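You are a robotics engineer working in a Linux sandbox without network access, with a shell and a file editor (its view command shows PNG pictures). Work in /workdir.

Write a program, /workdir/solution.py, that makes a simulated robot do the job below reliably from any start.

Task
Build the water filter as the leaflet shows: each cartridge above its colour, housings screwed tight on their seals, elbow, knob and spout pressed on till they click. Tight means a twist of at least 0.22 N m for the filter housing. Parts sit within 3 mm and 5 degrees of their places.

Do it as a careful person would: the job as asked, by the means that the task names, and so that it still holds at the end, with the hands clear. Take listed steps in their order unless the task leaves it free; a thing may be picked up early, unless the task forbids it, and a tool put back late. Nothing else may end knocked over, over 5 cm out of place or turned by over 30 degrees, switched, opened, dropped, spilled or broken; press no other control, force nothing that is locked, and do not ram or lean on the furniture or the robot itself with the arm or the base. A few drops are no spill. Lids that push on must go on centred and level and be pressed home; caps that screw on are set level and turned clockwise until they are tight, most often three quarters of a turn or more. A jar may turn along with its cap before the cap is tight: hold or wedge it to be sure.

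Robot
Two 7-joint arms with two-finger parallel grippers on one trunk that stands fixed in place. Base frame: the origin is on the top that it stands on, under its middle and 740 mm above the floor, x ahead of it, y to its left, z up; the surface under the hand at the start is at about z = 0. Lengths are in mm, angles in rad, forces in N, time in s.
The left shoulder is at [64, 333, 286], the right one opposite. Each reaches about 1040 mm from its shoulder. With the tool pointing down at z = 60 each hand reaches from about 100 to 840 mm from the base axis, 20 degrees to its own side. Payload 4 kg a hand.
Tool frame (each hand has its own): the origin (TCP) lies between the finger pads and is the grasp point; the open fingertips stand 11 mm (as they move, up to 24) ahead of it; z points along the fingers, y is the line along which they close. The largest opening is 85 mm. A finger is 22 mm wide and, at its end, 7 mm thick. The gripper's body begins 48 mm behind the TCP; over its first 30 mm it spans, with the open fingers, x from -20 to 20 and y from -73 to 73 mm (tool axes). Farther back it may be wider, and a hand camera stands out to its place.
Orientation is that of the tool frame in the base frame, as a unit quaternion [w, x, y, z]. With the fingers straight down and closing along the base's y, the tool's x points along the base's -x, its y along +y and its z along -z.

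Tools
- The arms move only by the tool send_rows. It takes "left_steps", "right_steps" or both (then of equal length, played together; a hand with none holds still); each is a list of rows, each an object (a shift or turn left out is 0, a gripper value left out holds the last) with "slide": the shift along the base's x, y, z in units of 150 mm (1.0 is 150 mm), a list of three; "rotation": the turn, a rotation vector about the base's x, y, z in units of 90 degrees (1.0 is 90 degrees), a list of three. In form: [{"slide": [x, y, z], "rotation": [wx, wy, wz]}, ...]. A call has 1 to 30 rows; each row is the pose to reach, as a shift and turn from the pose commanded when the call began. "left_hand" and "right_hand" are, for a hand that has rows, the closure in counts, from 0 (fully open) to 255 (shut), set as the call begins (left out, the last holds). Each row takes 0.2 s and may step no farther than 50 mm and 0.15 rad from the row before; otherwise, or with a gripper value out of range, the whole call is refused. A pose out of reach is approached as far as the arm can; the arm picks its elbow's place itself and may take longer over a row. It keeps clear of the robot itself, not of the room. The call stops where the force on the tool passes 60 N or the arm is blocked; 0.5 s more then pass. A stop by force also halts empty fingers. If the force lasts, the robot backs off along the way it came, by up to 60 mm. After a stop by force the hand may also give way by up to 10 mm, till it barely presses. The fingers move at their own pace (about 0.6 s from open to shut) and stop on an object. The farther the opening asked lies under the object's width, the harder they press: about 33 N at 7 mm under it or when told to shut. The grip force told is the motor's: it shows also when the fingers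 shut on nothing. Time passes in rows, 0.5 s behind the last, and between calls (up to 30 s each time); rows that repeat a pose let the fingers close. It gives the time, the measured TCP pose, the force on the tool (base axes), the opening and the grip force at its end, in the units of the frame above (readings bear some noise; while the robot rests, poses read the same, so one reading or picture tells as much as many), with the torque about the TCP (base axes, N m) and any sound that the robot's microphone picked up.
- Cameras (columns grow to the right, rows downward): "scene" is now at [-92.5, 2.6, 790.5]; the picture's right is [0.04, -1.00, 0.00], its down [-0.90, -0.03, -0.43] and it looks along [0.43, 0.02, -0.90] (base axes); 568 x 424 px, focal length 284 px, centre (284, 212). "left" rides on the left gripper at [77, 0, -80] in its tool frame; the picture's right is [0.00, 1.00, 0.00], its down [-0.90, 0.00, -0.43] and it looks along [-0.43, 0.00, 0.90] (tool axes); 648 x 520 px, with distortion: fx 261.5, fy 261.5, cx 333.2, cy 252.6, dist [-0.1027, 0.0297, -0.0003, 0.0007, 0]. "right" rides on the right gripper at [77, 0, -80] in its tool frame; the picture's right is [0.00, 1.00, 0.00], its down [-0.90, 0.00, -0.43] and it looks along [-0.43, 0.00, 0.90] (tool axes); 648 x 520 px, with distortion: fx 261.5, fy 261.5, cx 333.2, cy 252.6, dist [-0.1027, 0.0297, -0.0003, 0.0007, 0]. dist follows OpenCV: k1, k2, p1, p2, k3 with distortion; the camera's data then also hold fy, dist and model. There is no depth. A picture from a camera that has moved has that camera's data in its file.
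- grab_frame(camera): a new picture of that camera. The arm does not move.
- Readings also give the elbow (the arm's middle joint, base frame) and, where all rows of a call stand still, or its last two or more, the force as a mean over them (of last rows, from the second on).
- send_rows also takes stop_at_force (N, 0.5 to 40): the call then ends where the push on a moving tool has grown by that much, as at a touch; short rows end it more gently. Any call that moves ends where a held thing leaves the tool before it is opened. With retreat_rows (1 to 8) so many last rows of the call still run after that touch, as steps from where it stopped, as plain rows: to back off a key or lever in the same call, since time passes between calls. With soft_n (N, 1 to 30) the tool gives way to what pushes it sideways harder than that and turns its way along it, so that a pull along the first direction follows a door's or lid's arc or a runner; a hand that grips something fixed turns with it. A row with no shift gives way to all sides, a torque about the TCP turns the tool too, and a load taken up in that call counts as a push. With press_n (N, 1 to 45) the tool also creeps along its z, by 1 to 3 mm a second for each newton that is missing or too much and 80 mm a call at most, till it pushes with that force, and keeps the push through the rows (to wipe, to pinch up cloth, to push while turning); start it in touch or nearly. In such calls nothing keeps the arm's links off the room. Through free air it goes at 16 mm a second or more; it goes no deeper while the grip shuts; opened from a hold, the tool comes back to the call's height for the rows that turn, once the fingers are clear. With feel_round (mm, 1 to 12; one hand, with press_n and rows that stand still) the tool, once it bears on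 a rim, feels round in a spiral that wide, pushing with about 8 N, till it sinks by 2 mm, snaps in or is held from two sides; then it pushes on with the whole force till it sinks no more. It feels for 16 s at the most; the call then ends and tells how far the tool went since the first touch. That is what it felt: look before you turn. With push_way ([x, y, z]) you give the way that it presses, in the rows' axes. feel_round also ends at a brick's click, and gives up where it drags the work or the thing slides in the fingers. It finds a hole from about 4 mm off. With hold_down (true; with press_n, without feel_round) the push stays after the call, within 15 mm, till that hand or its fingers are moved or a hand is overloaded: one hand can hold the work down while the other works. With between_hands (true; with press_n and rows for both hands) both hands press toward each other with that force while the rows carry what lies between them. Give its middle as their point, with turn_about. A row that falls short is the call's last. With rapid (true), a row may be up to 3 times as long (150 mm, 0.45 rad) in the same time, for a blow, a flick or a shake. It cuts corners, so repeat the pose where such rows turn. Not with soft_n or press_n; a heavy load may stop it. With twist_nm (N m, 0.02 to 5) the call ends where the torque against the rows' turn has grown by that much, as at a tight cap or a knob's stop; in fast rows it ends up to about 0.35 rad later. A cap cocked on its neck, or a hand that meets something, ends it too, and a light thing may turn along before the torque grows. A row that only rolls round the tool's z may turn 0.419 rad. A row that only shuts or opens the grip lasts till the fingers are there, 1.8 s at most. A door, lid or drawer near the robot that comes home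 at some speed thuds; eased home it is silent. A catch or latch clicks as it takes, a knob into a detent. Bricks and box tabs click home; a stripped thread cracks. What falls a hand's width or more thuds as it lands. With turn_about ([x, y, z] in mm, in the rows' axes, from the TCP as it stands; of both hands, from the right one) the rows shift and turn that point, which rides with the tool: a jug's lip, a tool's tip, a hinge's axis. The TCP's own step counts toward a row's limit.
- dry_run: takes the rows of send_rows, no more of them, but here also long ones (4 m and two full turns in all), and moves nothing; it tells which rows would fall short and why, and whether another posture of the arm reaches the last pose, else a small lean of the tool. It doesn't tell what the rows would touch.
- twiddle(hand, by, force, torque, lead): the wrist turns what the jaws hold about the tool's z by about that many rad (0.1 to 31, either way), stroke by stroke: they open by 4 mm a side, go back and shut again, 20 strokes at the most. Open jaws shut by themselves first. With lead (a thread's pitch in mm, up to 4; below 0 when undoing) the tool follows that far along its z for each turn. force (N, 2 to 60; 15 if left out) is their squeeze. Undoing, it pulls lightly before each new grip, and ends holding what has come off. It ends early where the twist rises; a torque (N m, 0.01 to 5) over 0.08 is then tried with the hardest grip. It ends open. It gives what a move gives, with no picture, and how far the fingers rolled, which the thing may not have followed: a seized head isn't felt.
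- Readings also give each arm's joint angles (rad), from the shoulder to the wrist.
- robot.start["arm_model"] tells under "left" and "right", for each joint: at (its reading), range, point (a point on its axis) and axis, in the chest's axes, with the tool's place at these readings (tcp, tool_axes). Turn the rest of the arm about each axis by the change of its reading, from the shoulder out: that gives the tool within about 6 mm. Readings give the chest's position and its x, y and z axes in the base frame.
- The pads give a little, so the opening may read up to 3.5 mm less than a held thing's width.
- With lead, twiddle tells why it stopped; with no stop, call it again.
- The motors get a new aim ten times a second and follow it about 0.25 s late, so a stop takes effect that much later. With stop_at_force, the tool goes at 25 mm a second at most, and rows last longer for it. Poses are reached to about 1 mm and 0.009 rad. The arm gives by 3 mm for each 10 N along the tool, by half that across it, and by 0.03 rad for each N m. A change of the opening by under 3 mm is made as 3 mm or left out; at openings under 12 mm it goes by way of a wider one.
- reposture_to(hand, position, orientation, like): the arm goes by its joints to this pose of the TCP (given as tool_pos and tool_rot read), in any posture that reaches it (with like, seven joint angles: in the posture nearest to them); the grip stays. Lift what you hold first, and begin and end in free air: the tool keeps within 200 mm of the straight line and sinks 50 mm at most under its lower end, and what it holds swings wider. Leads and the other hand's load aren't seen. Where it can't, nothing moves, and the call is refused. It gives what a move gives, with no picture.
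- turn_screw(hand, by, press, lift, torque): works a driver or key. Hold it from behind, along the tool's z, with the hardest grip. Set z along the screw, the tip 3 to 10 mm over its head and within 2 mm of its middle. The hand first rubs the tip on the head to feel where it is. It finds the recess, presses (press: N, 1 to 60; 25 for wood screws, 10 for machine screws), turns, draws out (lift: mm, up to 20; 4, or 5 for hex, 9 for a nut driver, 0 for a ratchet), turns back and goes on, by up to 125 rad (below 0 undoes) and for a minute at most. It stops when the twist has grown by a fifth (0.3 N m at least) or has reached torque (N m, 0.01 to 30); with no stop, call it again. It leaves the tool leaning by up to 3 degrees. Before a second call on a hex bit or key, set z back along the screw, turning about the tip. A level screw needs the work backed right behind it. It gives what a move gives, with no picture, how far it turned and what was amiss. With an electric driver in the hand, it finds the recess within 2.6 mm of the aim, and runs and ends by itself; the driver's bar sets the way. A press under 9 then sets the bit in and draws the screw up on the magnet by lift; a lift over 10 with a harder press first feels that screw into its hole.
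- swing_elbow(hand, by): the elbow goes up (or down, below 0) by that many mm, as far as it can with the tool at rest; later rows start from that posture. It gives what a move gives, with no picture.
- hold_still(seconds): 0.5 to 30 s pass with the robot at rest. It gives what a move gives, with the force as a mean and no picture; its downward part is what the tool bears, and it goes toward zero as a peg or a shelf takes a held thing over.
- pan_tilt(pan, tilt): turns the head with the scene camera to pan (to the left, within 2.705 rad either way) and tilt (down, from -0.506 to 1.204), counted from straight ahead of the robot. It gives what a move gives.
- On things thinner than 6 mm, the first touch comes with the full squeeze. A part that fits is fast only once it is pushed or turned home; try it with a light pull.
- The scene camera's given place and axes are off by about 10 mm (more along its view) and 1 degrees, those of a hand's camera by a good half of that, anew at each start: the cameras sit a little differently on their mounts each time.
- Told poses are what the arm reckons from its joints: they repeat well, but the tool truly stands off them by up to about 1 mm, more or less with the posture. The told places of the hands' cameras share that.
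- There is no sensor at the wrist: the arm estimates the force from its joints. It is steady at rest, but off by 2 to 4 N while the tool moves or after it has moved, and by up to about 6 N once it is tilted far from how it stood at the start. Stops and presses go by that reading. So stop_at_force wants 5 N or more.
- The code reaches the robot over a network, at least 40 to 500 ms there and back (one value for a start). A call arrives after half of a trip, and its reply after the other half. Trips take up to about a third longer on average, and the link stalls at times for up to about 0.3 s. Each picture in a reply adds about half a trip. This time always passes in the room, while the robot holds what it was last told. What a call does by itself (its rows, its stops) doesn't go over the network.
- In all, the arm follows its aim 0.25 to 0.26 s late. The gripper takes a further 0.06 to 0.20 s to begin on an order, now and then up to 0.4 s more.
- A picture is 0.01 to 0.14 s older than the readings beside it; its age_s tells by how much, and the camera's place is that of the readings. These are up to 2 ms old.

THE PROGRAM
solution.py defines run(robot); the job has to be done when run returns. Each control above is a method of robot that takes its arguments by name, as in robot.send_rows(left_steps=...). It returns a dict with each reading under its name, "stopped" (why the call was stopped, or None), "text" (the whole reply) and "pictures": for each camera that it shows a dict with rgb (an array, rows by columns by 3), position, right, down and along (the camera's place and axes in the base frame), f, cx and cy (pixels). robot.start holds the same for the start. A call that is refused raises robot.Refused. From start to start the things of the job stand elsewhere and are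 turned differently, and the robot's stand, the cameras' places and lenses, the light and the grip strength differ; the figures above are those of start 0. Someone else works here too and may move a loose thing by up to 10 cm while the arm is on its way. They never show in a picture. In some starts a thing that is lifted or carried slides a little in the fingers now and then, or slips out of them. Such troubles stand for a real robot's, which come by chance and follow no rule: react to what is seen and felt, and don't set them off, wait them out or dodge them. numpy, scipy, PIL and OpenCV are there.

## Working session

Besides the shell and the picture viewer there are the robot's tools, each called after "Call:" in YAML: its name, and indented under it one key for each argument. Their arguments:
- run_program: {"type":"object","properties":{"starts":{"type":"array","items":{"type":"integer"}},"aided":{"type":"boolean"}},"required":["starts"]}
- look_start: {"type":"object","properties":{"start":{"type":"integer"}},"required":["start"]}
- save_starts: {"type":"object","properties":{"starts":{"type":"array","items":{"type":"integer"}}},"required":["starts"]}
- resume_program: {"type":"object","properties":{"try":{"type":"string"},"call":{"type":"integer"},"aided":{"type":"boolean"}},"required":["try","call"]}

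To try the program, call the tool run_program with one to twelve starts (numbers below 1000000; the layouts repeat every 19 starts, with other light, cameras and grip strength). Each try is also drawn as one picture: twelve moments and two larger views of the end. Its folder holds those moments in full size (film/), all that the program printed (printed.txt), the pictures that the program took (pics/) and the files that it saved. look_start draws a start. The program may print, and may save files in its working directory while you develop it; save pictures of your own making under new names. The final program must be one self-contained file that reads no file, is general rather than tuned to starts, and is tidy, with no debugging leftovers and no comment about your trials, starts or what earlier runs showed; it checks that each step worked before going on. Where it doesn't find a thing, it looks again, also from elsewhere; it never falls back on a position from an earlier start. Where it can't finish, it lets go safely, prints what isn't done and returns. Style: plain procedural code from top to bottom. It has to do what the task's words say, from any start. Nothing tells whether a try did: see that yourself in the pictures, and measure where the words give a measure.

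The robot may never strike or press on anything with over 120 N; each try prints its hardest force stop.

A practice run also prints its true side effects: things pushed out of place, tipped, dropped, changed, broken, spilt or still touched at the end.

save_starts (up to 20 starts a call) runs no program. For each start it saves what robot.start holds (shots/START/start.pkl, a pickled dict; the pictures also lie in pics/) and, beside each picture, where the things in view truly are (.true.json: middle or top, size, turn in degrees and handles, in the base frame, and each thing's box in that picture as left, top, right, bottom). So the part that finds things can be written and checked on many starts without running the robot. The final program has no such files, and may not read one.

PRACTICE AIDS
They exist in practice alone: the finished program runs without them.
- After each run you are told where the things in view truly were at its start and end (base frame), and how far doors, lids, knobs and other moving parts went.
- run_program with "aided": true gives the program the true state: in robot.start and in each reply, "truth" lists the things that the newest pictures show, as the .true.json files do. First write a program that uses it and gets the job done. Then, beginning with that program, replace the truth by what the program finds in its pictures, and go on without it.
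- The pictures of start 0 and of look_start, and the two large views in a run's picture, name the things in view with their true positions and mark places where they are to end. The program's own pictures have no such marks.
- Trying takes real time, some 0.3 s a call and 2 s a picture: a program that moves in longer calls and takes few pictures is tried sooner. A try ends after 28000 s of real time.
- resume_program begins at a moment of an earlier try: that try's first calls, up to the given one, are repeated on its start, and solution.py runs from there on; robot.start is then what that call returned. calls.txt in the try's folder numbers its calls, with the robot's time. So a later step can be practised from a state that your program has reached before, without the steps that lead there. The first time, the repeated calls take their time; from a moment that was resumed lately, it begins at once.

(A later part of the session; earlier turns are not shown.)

Call:
run_program:
  starts: [0,19,38,57]
  aided: true

```text
start 0: the program ran to its end; ended at 83 s after 45 calls; force stops 0; side effects: none; picture: runs/041_start0/film.png
truly, at the start (base frame, mm): housing seal middle [253.0, 78.0, 19.0], turned -89.0 degrees; sediment cartridge middle [411.0, -310.0, 40.0], turned 155.0 degrees; housing seal middle [254.0, -7.0, 19.0], turned -89.0 degrees; carbon cartridge middle [97.0, 16.0, 40.0], turned 74.0 degrees; housing seal middle [255.0, -92.0, 19.0], turned -89.0 degrees; mineral cartridge middle [263.0, -244.0, 40.0], turned -15.0 degrees; filter housing middle [437.0, 371.0, 26.0], turned -2.0 degrees; filter housing middle [345.0, 261.0, 26.0], turned 100.0 degrees; filter housing middle [239.0, 303.0, 26.0], turned 94.0 degrees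; inlet elbow middle [169.0, -48.0, 8.0], turned 158.0 degrees; valve knob middle [473.0, -189.0, 12.0], turned 31.0 degrees; swivel spout middle [452.0, -253.0, 9.0], turned -77.0 degrees; filter base middle [365.0, 10.0, 25.0], turned -90.0 degrees; seal board middle [254.0, -7.0, 12.0], turned -89.0 degrees; filter leaflet middle [610.0, 123.0, 133.0], turned -87.0 degrees; tap cover middle [400.0, -385.0, 19.0], turned -90.0 degrees
truly, at the end (base frame, mm): housing seal middle [366.0, 95.0, 37.0], turned -90.0 degrees; sediment cartridge middle [411.0, -310.0, 40.0], turned 155.0 degrees; housing seal middle [364.0, 10.0, 37.0], turned -90.0 degrees; carbon cartridge middle [97.0, 16.0, 40.0], turned 74.0 degrees; housing seal middle [364.0, -75.0, 37.0], turned -91.0 degrees; mineral cartridge middle [263.0, -244.0, 40.0], turned -15.0 degrees; filter housing middle [437.0, 371.0, 26.0], turned -2.0 degrees; filter housing middle [345.0, 261.0, 26.0], turned 100.0 degrees; filter housing middle [239.0, 303.0, 26.0], turned 94.0 degrees; inlet elbow middle [169.0, -48.0, 8.0], turned 158.0 degrees; valve knob middle [473.0, -189.0, 12.0], turned 31.0 degrees; swivel spout middle [452.0, -253.0, 9.0], turned -77.0 degrees; filter base middle [365.0, 10.0, 25.0], turned -90.0 degrees; seal board middle [254.0, -7.0, 12.0], turned -89.0 degrees; tap cover middle [400.0, -385.0, 19.0], turned -90.0 degrees; knurled clamp ring middle [320.0, -390.0, 12.0], turned -90.0 degrees
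6 1.5 [-0.5  1.2] 7.2 7.2 held ([-1, 1, 53], 5) open ([0, 1, 45], 19) up ([0, 1, 45], 19) pat [[-2.6, -5.6, 16.6], ([1, 0, 37], 0)]
10 2 [0.1 0.8] 7.2 7.2 held ([0, 0, 52], 9) open ([-1, 0, 37], 0) up ([-1, 0, 37], 0) pat []
10 4 [ 1.3 -1.1] 6.8 6.8 held ([0, -1, 52], 9) open ([-1, 0, 37], 0) up ([-1, 0, 37], 0) pat []
real 43 cpu 2

start 19: the program ran to its end; ended at 62 s after 40 calls; force stops 0; side effects: none; picture: runs/041_start19/film.png
truly, at the start (base frame, mm): housing seal middle [253.0, 78.0, 19.0], turned -89.0 degrees; sediment cartridge middle [411.0, -310.0, 40.0], turned 155.0 degrees; housing seal middle [254.0, -7.0, 19.0], turned -89.0 degrees; carbon cartridge middle [97.0, 16.0, 40.0], turned 74.0 degrees; housing seal middle [255.0, -92.0, 19.0], turned -89.0 degrees; mineral cartridge middle [263.0, -244.0, 40.0], turned -15.0 degrees; filter housing middle [437.0, 371.0, 26.0], turned -2.0 degrees; filter housing middle [345.0, 261.0, 26.0], turned 100.0 degrees; filter housing middle [239.0, 303.0, 26.0], turned 94.0 degrees; inlet elbow middle [169.0, -48.0, 8.0], turned 158.0 degrees; valve knob middle [473.0, -189.0, 12.0], turned 31.0 degrees; swivel spout middle [452.0, -253.0, 9.0], turned -77.0 degrees; filter base middle [365.0, 10.0, 25.0], turned -90.0 degrees; filter leaflet middle [610.0, 123.0, 133.0], turned -87.0 degrees; seal board middle [254.0, -7.0, 12.0], turned -89.0 degrees; tap cover middle [400.0, -385.0, 19.0], turned -90.0 degrees
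truly, at the end (base frame, mm): housing seal middle [364.0, 95.0, 37.0], turned -90.0 degrees; sediment cartridge middle [411.0, -310.0, 40.0], turned 155.0 degrees; housing seal middle [364.0, 9.0, 37.0], turned -91.0 degrees; carbon cartridge middle [97.0, 16.0, 40.0], turned 74.0 degrees; housing seal middle [364.0, -75.0, 37.0], turned -92.0 degrees; mineral cartridge middle [263.0, -244.0, 40.0], turned -15.0 degrees; filter housing middle [437.0, 371.0, 26.0], turned -2.0 degrees; filter housing middle [345.0, 261.0, 26.0], turned 100.0 degrees; filter housing middle [239.0, 303.0, 26.0], turned 94.0 degrees; inlet elbow middle [169.0, -48.0, 8.0], turned 158.0 degrees; valve knob middle [473.0, -189.0, 12.0], turned 31.0 degrees; swivel spout middle [452.0, -253.0, 9.0], turned -77.0 degrees; filter base middle [365.0, 10.0, 25.0], turned -90.0 degrees; seal board middle [254.0, -7.0, 12.0], turned -89.0 degrees; tap cover middle [400.0, -385.0, 19.0], turned -90.0 degrees; knurled clamp ring middle [320.0, -390.0, 12.0], turned -90.0 degrees
6 1.5 [-0.3  0.5] 6.9 6.9 held ([-1, 1, 53], 4) open ([-1, 0, 37], 0) up ([-1, 0, 37], 0) pat []
10 2 [-1.4  0.9] 7.1 7.1 held ([0, 1, 51], 9) open ([-1, -1, 37], 0) up ([-1, -1, 37], 0) pat []
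10 4 [-0.8 -0.2] 7.1 7.1 held ([0, 0, 51], 9) open ([-1, 0, 37], 0) up ([-1, 0, 37], 0) pat []
real 33 cpu 2

start 38: the program crashed; ended at 3 s after 1 calls; force stops 0; side effects: none; picture: runs/041_start38/film.png
truly, at the start (base frame, mm): housing seal middle [253.0, 79.0, 19.0], turned -89.0 degrees; sediment cartridge middle [411.0, -310.0, 40.0], turned 155.0 degrees; housing seal middle [254.0, -6.0, 19.0], turned -89.0 degrees; carbon cartridge middle [97.0, 16.0, 40.0], turned 74.0 degrees; housing seal middle [255.0, -91.0, 19.0], turned -89.0 degrees; mineral cartridge middle [263.0, -244.0, 40.0], turned -15.0 degrees; filter housing middle [437.0, 371.0, 26.0], turned -2.0 degrees; filter housing middle [345.0, 261.0, 26.0], turned 100.0 degrees; filter housing middle [239.0, 303.0, 26.0], turned 94.0 degrees; inlet elbow middle [169.0, -48.0, 8.0], turned 158.0 degrees; valve knob middle [473.0, -188.0, 12.0], turned 31.0 degrees; swivel spout middle [452.0, -253.0, 9.0], turned -77.0 degrees; filter base middle [365.0, 10.0, 25.0], turned -90.0 degrees; seal board middle [254.0, -6.0, 12.0], turned -89.0 degrees; filter leaflet middle [610.0, 123.0, 133.0], turned -87.0 degrees; tap cover middle [400.0, -385.0, 19.0], turned -90.0 degrees
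truly, at the end (base frame, mm): housing seal middle [253.0, 79.0, 19.0], turned -89.0 degrees; sediment cartridge middle [411.0, -310.0, 40.0], turned 155.0 degrees; housing seal middle [254.0, -6.0, 19.0], turned -89.0 degrees; carbon cartridge middle [97.0, 16.0, 40.0], turned 74.0 degrees; housing seal middle [255.0, -91.0, 19.0], turned -89.0 degrees; mineral cartridge middle [263.0, -244.0, 40.0], turned -15.0 degrees; filter housing middle [437.0, 371.0, 26.0], turned -2.0 degrees; filter housing middle [345.0, 261.0, 26.0], turned 100.0 degrees; filter housing middle [239.0, 303.0, 26.0], turned 94.0 degrees; inlet elbow middle [169.0, -48.0, 8.0], turned 158.0 degrees; valve knob middle [473.0, -188.0, 12.0], turned 31.0 degrees; swivel spout middle [452.0, -253.0, 9.0], turned -77.0 degrees; filter base middle [365.0, 10.0, 25.0], turned -90.0 degrees; seal board middle [254.0, -6.0, 12.0], turned -89.0 degrees; filter leaflet middle [610.0, 123.0, 133.0], turned -87.0 degrees; tap cover middle [400.0, -385.0, 19.0], turned -90.0 degrees
real 1 cpu 1
Traceback (most recent call last):
  File "solution.py", line 1851, in run
    try: _run(Rec(robot))
         ~~~~^^^^^^^^^^^^
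  File "solution.py", line 1862, in _run
    park('left')
    ~~~~^^^^^^^^
  File "solution.py", line 546, in park
    follow_route(hand, rows[np.argmin(cost)])
    ~~~~~~~~~~~~^^^^^^^^^^^^^^^^^^^^^^^^^^^^^
  File "solution.py", line 530, in follow_route
    swing_to(hand, joints, pose)
    ~~~~~~~~^^^^^^^^^^^^^^^^^^^^
  File "solution.py", line 517, in swing_to
    raise Setback(reply["stopped"])
<run_path>.Setback: stopped (left hand): the arm was blocked (forearm on something outside); the commanded pose is now the measured one

start 57: the program ran to its end; ended at 66 s after 40 calls; force stops 0; side effects: none; picture: runs/041_start57/film.png
truly, at the start (base frame, mm): housing seal middle [253.0, 79.0, 19.0], turned -89.0 degrees; sediment cartridge middle [411.0, -310.0, 40.0], turned 155.0 degrees; housing seal middle [254.0, -6.0, 19.0], turned -89.0 degrees; carbon cartridge middle [97.0, 16.0, 40.0], turned 74.0 degrees; housing seal middle [255.0, -91.0, 19.0], turned -89.0 degrees; mineral cartridge middle [263.0, -244.0, 40.0], turned -15.0 degrees; filter housing middle [437.0, 371.0, 26.0], turned -2.0 degrees; filter housing middle [345.0, 261.0, 26.0], turned 100.0 degrees; filter housing middle [239.0, 303.0, 26.0], turned 94.0 degrees; inlet elbow middle [169.0, -48.0, 8.0], turned 158.0 degrees; valve knob middle [473.0, -188.0, 12.0], turned 31.0 degrees; swivel spout middle [452.0, -253.0, 9.0], turned -77.0 degrees; filter base middle [365.0, 10.0, 25.0], turned -90.0 degrees; filter leaflet middle [610.0, 123.0, 133.0], turned -87.0 degrees; seal board middle [254.0, -6.0, 12.0], turned -89.0 degrees
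truly, at the end (base frame, mm): housing seal middle [262.0, 75.0, 19.0], turned -96.0 degrees; sediment cartridge middle [411.0, -310.0, 40.0], turned 155.0 degrees; housing seal middle [365.0, 11.0, 37.0], turned -88.0 degrees; carbon cartridge middle [97.0, 16.0, 40.0], turned 74.0 degrees; housing seal middle [365.0, -75.0, 37.0], turned -89.0 degrees; mineral cartridge middle [263.0, -244.0, 40.0], turned -15.0 degrees; filter housing middle [437.0, 371.0, 26.0], turned -2.0 degrees; filter housing middle [345.0, 261.0, 26.0], turned 100.0 degrees; filter housing middle [239.0, 303.0, 26.0], turned 94.0 degrees; inlet elbow middle [169.0, -48.0, 8.0], turned 158.0 degrees; valve knob middle [473.0, -188.0, 12.0], turned 31.0 degrees; swivel spout middle [452.0, -253.0, 9.0], turned -77.0 degrees; filter base middle [365.0, 10.0, 25.0], turned -90.0 degrees; seal board middle [254.0, -6.0, 12.0], turned -89.0 degrees; filter leaflet middle [610.0, 123.0, 133.0], turned -87.0 degrees; tap cover middle [400.0, -385.0, 19.0], turned -90.0 degrees
6 1.5 [1.3 0.6] 6.8 0.0 held ([-103, -20, 19], 0) open ([-103, -20, 19], 0) up ([-103, -20, 19], 0) pat []
10 2 [-0.3 -0.3] 6.8 6.8 held ([-1, 0, 52], 9) open ([0, 1, 37], 0) up ([0, 1, 37], 0) pat []
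10 4 [1.2 0.9] 6.8 6.8 held ([0, 1, 51], 8) open ([0, 0, 37], 0) up ([0, 0, 37], 0) pat []
real 32 cpu 2
```

```bash
cd /workdir
cat dev/src/30_pictures.py dev/src/32_fit.py
```

```text
# ---------------------------------------------------------------- pictures

MOUNT = shift(77, 0, -80) @ turn("y", -25.45) @ turn("z", 90)  # a hand camera's nominal place in the tool's frame
COARSE = 3  # pixels to a cell of the picture of the robot itself


def ramp(values, low, high):
    return np.clip((values - low) / (high - low), 0, 1)


def robot_balls():
    """Spheres that fill the whole robot as it stands now."""
    balls = []
    for hand in HANDS:
        tool, points, axes = forward(hand, joints_of(hand))
        centres, radii = arm_balls(points, axes)
        own = np.vstack([hand_balls(width_of(hand)), [(0, y, -55, 13) for y in (-18, -9, 0, 9, 18)]])
        own = own[np.linalg.norm(own[:, :3] - MOUNT[:3, 3], axis=1) > own[:, 3] + 30]
        balls += [np.c_[centres[0], radii + 8], [[*points[0, 1], 75]],
                  np.c_[place(tool_pose(hand), own[:, :3]), np.maximum(own[:, 3], 2) + 1]]
    balls.append([(60, y, z, 52) for y in (330, -330) for z in range(35, 330, 35)])
    balls.append([(0, 0, 35, 52), (0, 0, 70, 50), (52, 0, 98, 30)] + [(15 - z / 4, 0, z, 34) for z in range(100, 700, 35)])
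    return np.vstack(balls)


def make_view(camera, picture):
    """A picture with its camera, and its colours as they differ from the mat's."""
    told = shift(*picture["position"])
    told[:3, :3] = Rotation.from_matrix(np.array([picture["right"], picture["down"], picture["along"]]).T).as_matrix()
    tool = tool_pose(camera) if camera in HANDS else None
    if camera in HANDS:
        told[:3, 3] = tool[:3, 3] + told[:3, :3] @ MOUNT[:3, :3].T @ MOUNT[:3, 3]
    logs = np.log(cv2.GaussianBlur(picture["rgb"].astype(np.float32), (0, 0), 0.8) + 6)
    light, red, blue = logs[..., 1], logs[..., 0] - logs[..., 1], logs[..., 2] - logs[..., 1]
    green = np.where(light > 4, -np.maximum(red, blue), -1)
    mat = green > np.percentile(green, 93) - 0.06
    S.tints[camera].append([np.median(red[mat]), np.median(blue[mat])])
    tint = np.median(S.tints[camera], 0)
    colour = np.dstack([light - np.median(light[mat]), red - tint[0], blue - tint[1]]).astype(np.float32)
    held = [(thing, tool_pose(hand) @ thing.in_hand) for hand, thing in S.held.items() if thing]
    return SimpleNamespace(camera=camera, told=told, colour=colour, rgb=picture["rgb"], robot=robot_balls(), shade=None, held=held,
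                           tool=tool,  #dev
                           focus=np.array([picture["f"], picture.get("fy", picture["f"])]),
                           centre=np.array([picture["cx"], picture["cy"]]), dist=np.array(picture.get("dist", np.zeros(5))))


def look(camera):
    return make_view(camera, S.robot.grab_frame(camera=camera)["pictures"][camera])


def eye(view):
    """The camera's pose, corrected for how it sits on its mount."""
    return view.told @ twist(S.mounts[view.camera])


def pixels(view, local):
    """Where points given in the camera's frame lie in the picture."""
    depth = np.maximum(local[..., 2], 1e-3)
    x, y = np.clip(local[..., 0] / depth, -3, 3), np.clip(local[..., 1] / depth, -3, 3)
    k1, k2, p1, p2, k3 = (float(k) for k in view.dist)
    r = x * x + y * y
    scale = 1 + r * (k1 + r * (k2 + r * k3))
    bent = [x * scale + 2 * p1 * x * y + p2 * (r + 2 * x * x), y * scale + p1 * (r + 2 * y * y) + 2 * p2 * x * y]
    return np.stack([v * float(f) + float(c) for v, f, c in zip(bent, view.focus, view.centre)], -1)


def sample(image, spots, outside=cv2.BORDER_REPLICATE):
    flat = spots.reshape(len(spots), -1, 2).astype(np.float32)
    return cv2.remap(image, flat, None, cv2.INTER_LINEAR, borderMode=outside).reshape(spots.shape[:-1] + image.shape[2:])


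def shade(view):
    """For each cell of the picture, how far the camera sees before the robot is in the way."""
    if view.shade is None:
        rows, columns = np.mgrid[:view.rgb.shape[0]:COARSE, :view.rgb.shape[1]:COARSE]
        lens = np.array([[view.focus[0], 0, view.centre[0]], [0, view.focus[1], view.centre[1]], [0, 0, 1]])
        flat = cv2.undistortPoints(np.dstack([columns, rows]).reshape(-1, 1, 2).astype(float), lens, view.dist)[:, 0]
        rays = unit(np.c_[flat, np.ones(len(flat))]).astype(np.float32)
        reach = np.full(len(rays), 5000, np.float32)
        for centre, radius in zip(place(inverse(eye(view)), view.robot[:, :3]), view.robot[:, 3]):
            limit = centre @ centre - radius ** 2
            if limit > 0 and centre[2] > -radius:
                along = rays @ centre.astype(np.float32)
                hit = np.flatnonzero(along > np.sqrt(limit))
                reach[hit] = np.minimum(reach[hit], along[hit] - np.sqrt(np.maximum(along[hit] ** 2 - limit, 0)))
        view.shade = cv2.erode(reach.reshape(rows.shape), np.ones((3, 3)))
    return view.shade


def sight(view, points):
    """Where points lie in the picture, and whether the camera sees them past the robot."""
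    local = place(inverse(eye(view)).astype(points.dtype), points)
    spots = pixels(view, local)
    reach = cv2.remap(shade(view), (spots / COARSE).reshape(len(spots), -1, 2).astype(np.float32), None, cv2.INTER_NEAREST)
    inside = ((spots > 3) & (spots < np.array(view.rgb.shape[1::-1]) - 4)).all(-1) & (local[..., 2] > 10)
    return spots, inside & (reach.reshape(inside.shape) ** 2 > (local * local).sum(-1))


# ---------------------------------------------------------------- fitting shapes to edges

CONTRAST = np.array([[1 / 3, 1 / 3, 1 / 3], [1.3, -1.3, 0], [0, -1.3, 1.3]], np.float32)
# Edges of one open finger in the tool's frame; the other finger's are their mirror images.
FINGER_EDGES = np.array([[(9.3, 42.8, 8.8), (9.3, 49.1, 8.9)], [(-7.5, 42.8, 10.7), (9.6, 42.9, 10.5)],
                         [(-11.9, 43, -25.1), (-11.7, 43.05, 9.7)], [(10.2, 49.2, 8.9), (10.3, 49.7, 2.7)],
                         [(6.2, 56.55, -9.9), (6, 56.75, -23)], [(8.15, 60.6, -33.05), (8.45, 65.4, -35.1)],
                         [(15.7, 19.1, -61.75), (16.15, 29.2, -50.1)], [(10.35, 9, -49.4), (9.85, 18.5, -49.15)],
                         [(12.1, 72.5, -45), (13.15, 74.4, -61.1)]])


def outline(view, piece, pose):
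    """Points along the outline of a convex piece, and the outline's direction at each."""
    points = place(pose, piece.points)
    local = place(inverse(eye(view)), points[:, :3])
    points, local = points[local[:, 2] > 10], local[local[:, 2] > 10]
    if len(points) < 3:
        return points[:0], points[:0]
    flat = local[:, :2] / local[:, 2:] * view.focus
    first = cv2.convexHull(flat.astype(np.float32), returnPoints=False)[:, 0]
    second = np.roll(first, -1)
    lengths = np.linalg.norm(flat[second] - flat[first], axis=1) + 1e-9
    ends = np.cumsum(lengths)
    count = int(np.clip(ends[-1] / 3, 4, 400))
    along = (np.arange(count) + 0.5) * ends[-1] / count
    k = np.searchsorted(ends, along)
    a, b, share = first[k], second[k], 1 - (ends[k] - along) / lengths[k]
    share = share * local[a, 2] / (share * local[a, 2] + (1 - share) * local[b, 2])
    tangents = unit(points[b] - points[a])
    keep = np.abs(tangents @ (pose @ piece.pose)[:3, 2]) >= (0.9 if piece.link else 0)
    return (points[a] + (points[b] - points[a]) * share[:, None])[keep], tangents[keep]


def covered(view, points, owners, kind, pose, skip):
    """Which points on a thing are hidden from the camera by its other pieces or by other things."""
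    hidden = np.zeros(len(points), bool)
    rays = unit(eye(view)[:3, 3] - points)
    others = [(other.kind, at) for other, at in [(other, other.pose) for other in S.things] + view.held
              if other is not skip and at is not None]
    for number, (other, at) in enumerate([(kind, pose)] + others):
        for index, piece in enumerate(SHAPES[other]):
            middle, size = (at @ piece.pose)[:3, 3], np.linalg.norm(piece.half)
            nearest = ((middle - points) * rays).sum(1)
            test = (np.linalg.norm(points + rays * np.maximum(nearest, 0)[:, None] - middle, axis=1) < size + 1) & ~hidden
            test &= (owners != index) | (number > 0)
            if test.any():
                steps = np.maximum(nearest[test, None] + np.linspace(-size, size, 16 if size < 60 else 90), 2)
                depth = depth_field(piece, at, points[test, None] + rays[test, None] * steps[..., None])
                hidden[test] = depth.min(1) < (0.3 if number else -0.2)
    return hidden


def search_edges(view, points, tangents, reach):
    """For points on expected edges: how far off the picture's edges lie, how strong they are, and the change
    of that distance as the points move."""
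    to_camera = inverse(eye(view))
    spots, *moved = (pixels(view, place(to_camera, points + 0.01 * step)) for step in (0, tangents, *np.eye(3)))
    along = unit(moved[0] - spots)
    normals = np.c_[along[:, 1], -along[:, 0]]
    slopes = np.stack([((other - spots) * normals).sum(1) / 0.01 for other in moved[1:]], 1)
    steps = np.arange(-reach - 1.5, reach + 1.6, 0.5)
    image = view.rgb.astype(np.float32)
    profile = sum(sample(image, (spots + k * along)[:, None] + steps[:, None] * normals[:, None]) for k in (-1, 0, 1)) / 3
    rise, steps = np.linalg.norm((profile[:, 4:] - profile[:, :-4]) @ CONTRAST.T, axis=2), steps[2:-2]
    peaks = (rise[:, 1:-1] >= rise[:, :-2]) & (rise[:, 1:-1] > rise[:, 2:])
    k = np.argmax(peaks * np.sqrt(rise[:, 1:-1]) * np.exp(-0.5 * (steps[1:-1] / reach) ** 2), 1) + 1
    a, b, c = (rise[np.arange(len(k)), k + d] for d in (-1, 0, 1))
    offsets = steps[k] + 0.25 * np.clip((a - c) / np.minimum(a - 2 * b + c, -1e-6), -2, 2)
    return SimpleNamespace(points=points, spots=spots, normals=normals, slopes=slopes, offsets=offsets,
                           weights=ramp(b, 7, 20) * peaks.any(1))


def edges_of(view, thing, pose, reach):
    """The picture's edges near those parts of a thing's outline that the camera should see, or None."""
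    lines = [outline(view, piece, pose) for piece in SHAPES[thing.kind] + RIMS.get(thing.kind, [])]
    points, tangents = (np.vstack(v) for v in zip(*lines))
    owners = np.repeat(np.arange(len(lines)), [len(line[0]) for line in lines])
    seen = sight(view, points)[1] if len(points) else np.zeros(0, bool)
    if seen.any():
        seen[seen] = ~covered(view, points[seen], owners[seen], thing.kind, pose, thing)
    return search_edges(view, points[seen], tangents[seen], reach) if seen.sum() > 3 else None


def motion_slopes(edges, frame):
    """The change of the edges' distances with a twist of the thing in this frame."""
    slopes, points = edges.slopes @ frame[:3, :3], place(inverse(frame), edges.points)
    return np.c_[slopes, np.cross(points, slopes) / 100]


def robust_step(slopes, offsets, weights, now, spread, tolerance):
    """The step that best explains the offsets, with outliers played down and with the unknowns held near zero."""
    step, stiffness = np.zeros(len(now)), 1 / np.square(spread)
    for _ in range(4):
        trust = weights / (1 + ((offsets - slopes @ step) / tolerance) ** 2) ** 2
        step = np.linalg.solve(slopes.T @ (slopes * trust[:, None]) + np.diag(stiffness),
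                               slopes.T @ (offsets * trust) - stiffness * now)
    return step


def middle_of(kind, pose):
    points = place(pose, np.vstack([piece.points for piece in SHAPES[kind]]))
    return (points.min(0) + points.max(0)) / 2


def distance_between(thing, other):
    if thing.pose is None or other.pose is None:
        return np.inf
    return np.linalg.norm(middle_of(thing.kind, thing.pose) - middle_of(other.kind, other.pose))


def fit(views, thing, pose, spread, reaches=(5, 4, 3, 2, 2), frame=None):
    """Moves a thing from this pose, as freely as the spread allows, onto its edges in the views.

    Gives the new pose and the share of its outline that lies on edges.
    """
    frame = shift(*middle_of(thing.kind, pose)) if frame is None else frame
    change, share = np.zeros(6), 0.0
    for reach in reaches:
        now = frame @ twist(change) @ inverse(frame) @ pose
        found = [edges for edges in (edges_of(view, thing, now, reach) for view in views) if edges]
        if not found:
            break
        slopes = np.vstack([motion_slopes(edges, frame @ shift(*change[:3])) for edges in found])
        offsets, weights = (np.concatenate(v) for v in zip(*[(edges.offsets, edges.weights) for edges in found]))
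        step = robust_step(slopes, offsets, weights, change, spread, 0.4 + reach / 2)
        change = change + step
        share = (weights * (np.abs(offsets - slopes @ step) < 1.2)).sum() / max(len(weights), 15)
    return frame @ twist(change) @ inverse(frame) @ pose, share


def best_slide(views, thing, pose, across, along):
    """The pose slid over the table, by up to so much across and along its y, to where its outline meets the most edges."""
    grid = np.stack(np.meshgrid(np.arange(-across, across + 0.1, 0.75), np.arange(-along, along + 0.1, 0.75), 0), -1)
    slides = place(turn("z", heading(pose[:3, 1]) - 90), grid.reshape(-1, 3)).astype(np.float32)
    score = -0.01 * np.linalg.norm(slides, axis=1)
    for view in views:
        edges, image = edges_of(view, thing, pose, 1), view.rgb.astype(np.float32)
        if edges:
            spots = pixels(view, place(inverse(eye(view)), edges.points[::2] + slides[:, None]))
            rise = sample(image, spots + edges.normals[::2]) - sample(image, spots - edges.normals[::2])
            score += np.sqrt(np.minimum(np.linalg.norm(rise @ CONTRAST.T, axis=2), 60)).sum(1)
    return shift(*slides[np.argmax(score)]) @ pose


def finger_edges(view):
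    """Points along the open fingers' edges as the camera's mount is told to be, and the edges' directions."""
    lines = np.vstack([FINGER_EDGES, FINGER_EDGES[:, ::-1] * [1, -1, 1]])
    shares = [(line, k) for line in lines for k in np.arange(0.7, np.linalg.norm(line[1] - line[0]), 1.4)]
    tangents = np.array([unit(line[1] - line[0]) for line, _ in shares])
    points = np.array([line[0] for line, _ in shares]) + tangents * np.array([[k] for _, k in shares])
    tool = view.told @ inverse(MOUNT)
    return place(tool, points), tangents @ tool[:3, :3].T


def find_fingers(views):
    """A first guess of how a hand's camera sits on its mount, from where its pictures show the open fingers."""
    view = views[0]
    light = np.mean([np.clip(other.colour[..., 0], -1.5, -0.3) for other in views], 0)
    light = cv2.GaussianBlur(light.astype(np.float32), (0, 0), 2)
    points, tangents = (v[::2] for v in finger_edges(view))
    normals = search_edges(view, points, tangents, 1).normals
    steps = np.arange(-21, 21.1, 1.5)
    shifts = np.stack(np.meshgrid(steps[4:-4], steps[4:-4], steps), -1).reshape(-1, 3)
    spots = pixels(view, place(inverse(view.told), points) - shifts[:, None])
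    score = ((sample(light, spots + 3 * normals) - sample(light, spots - 3 * normals)) * (spots[..., 1] < len(light) - 3)).sum(1)
    S.mounts[view.camera] = np.r_[shifts[np.argmax(score)], 0, 0, 0]


def calibrate(views, things, reaches):
    """Fits the cameras' mounts, and the places of things that stand flat on the table, to all views at once."""
    cameras = list(S.mounts)
    spread = np.r_[np.tile([8, 8, 8, 1.5, 1.5, 1.5], len(cameras)), np.tile([50, 50, 0.001, 0.001, 0.001, 30], len(things))]
    for reach in reaches:
        slopes, offsets, weights = [], [], []
        for view in views:
            found = [(len(cameras) + k, edges_of(view, thing, thing.pose, reach)) for k, thing in enumerate(things)]
            if view.camera in HANDS:
                points, tangents = finger_edges(view)
                found.append((None, search_edges(view, points, tangents, reach)))
                found[-1][1].weights *= 0.3 * (found[-1][1].spots[:, 1] < len(view.rgb) - 5)
            for k, edges in found:
                if edges:
                    rows = np.zeros((len(edges.offsets), len(cameras) + len(things), 6))
                    rows[:, cameras.index(view.camera)] = -motion_slopes(edges, eye(view))
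                    if k:
                        rows[:, k] = motion_slopes(edges, things[k - len(cameras)].pose)
                    slopes.append(rows.reshape(len(rows), -1))
                    offsets.append(edges.offsets)
                    weights.append(edges.weights)
        now = np.r_[np.ravel([S.mounts[camera] for camera in cameras]), np.zeros(6 * len(things))]
        steps = robust_step(np.vstack(slopes), np.concatenate(offsets), np.concatenate(weights), now, spread, 0.4 + reach / 2)
        steps = steps.reshape(-1, 6)
        for camera, step in zip(cameras, steps):
            S.mounts[camera] = S.mounts[camera] + step
        for thing, step in zip(things, steps[len(cameras):]):
            thing.pose = thing.pose @ twist(step)
    for view in views:
        view.shade = None
```

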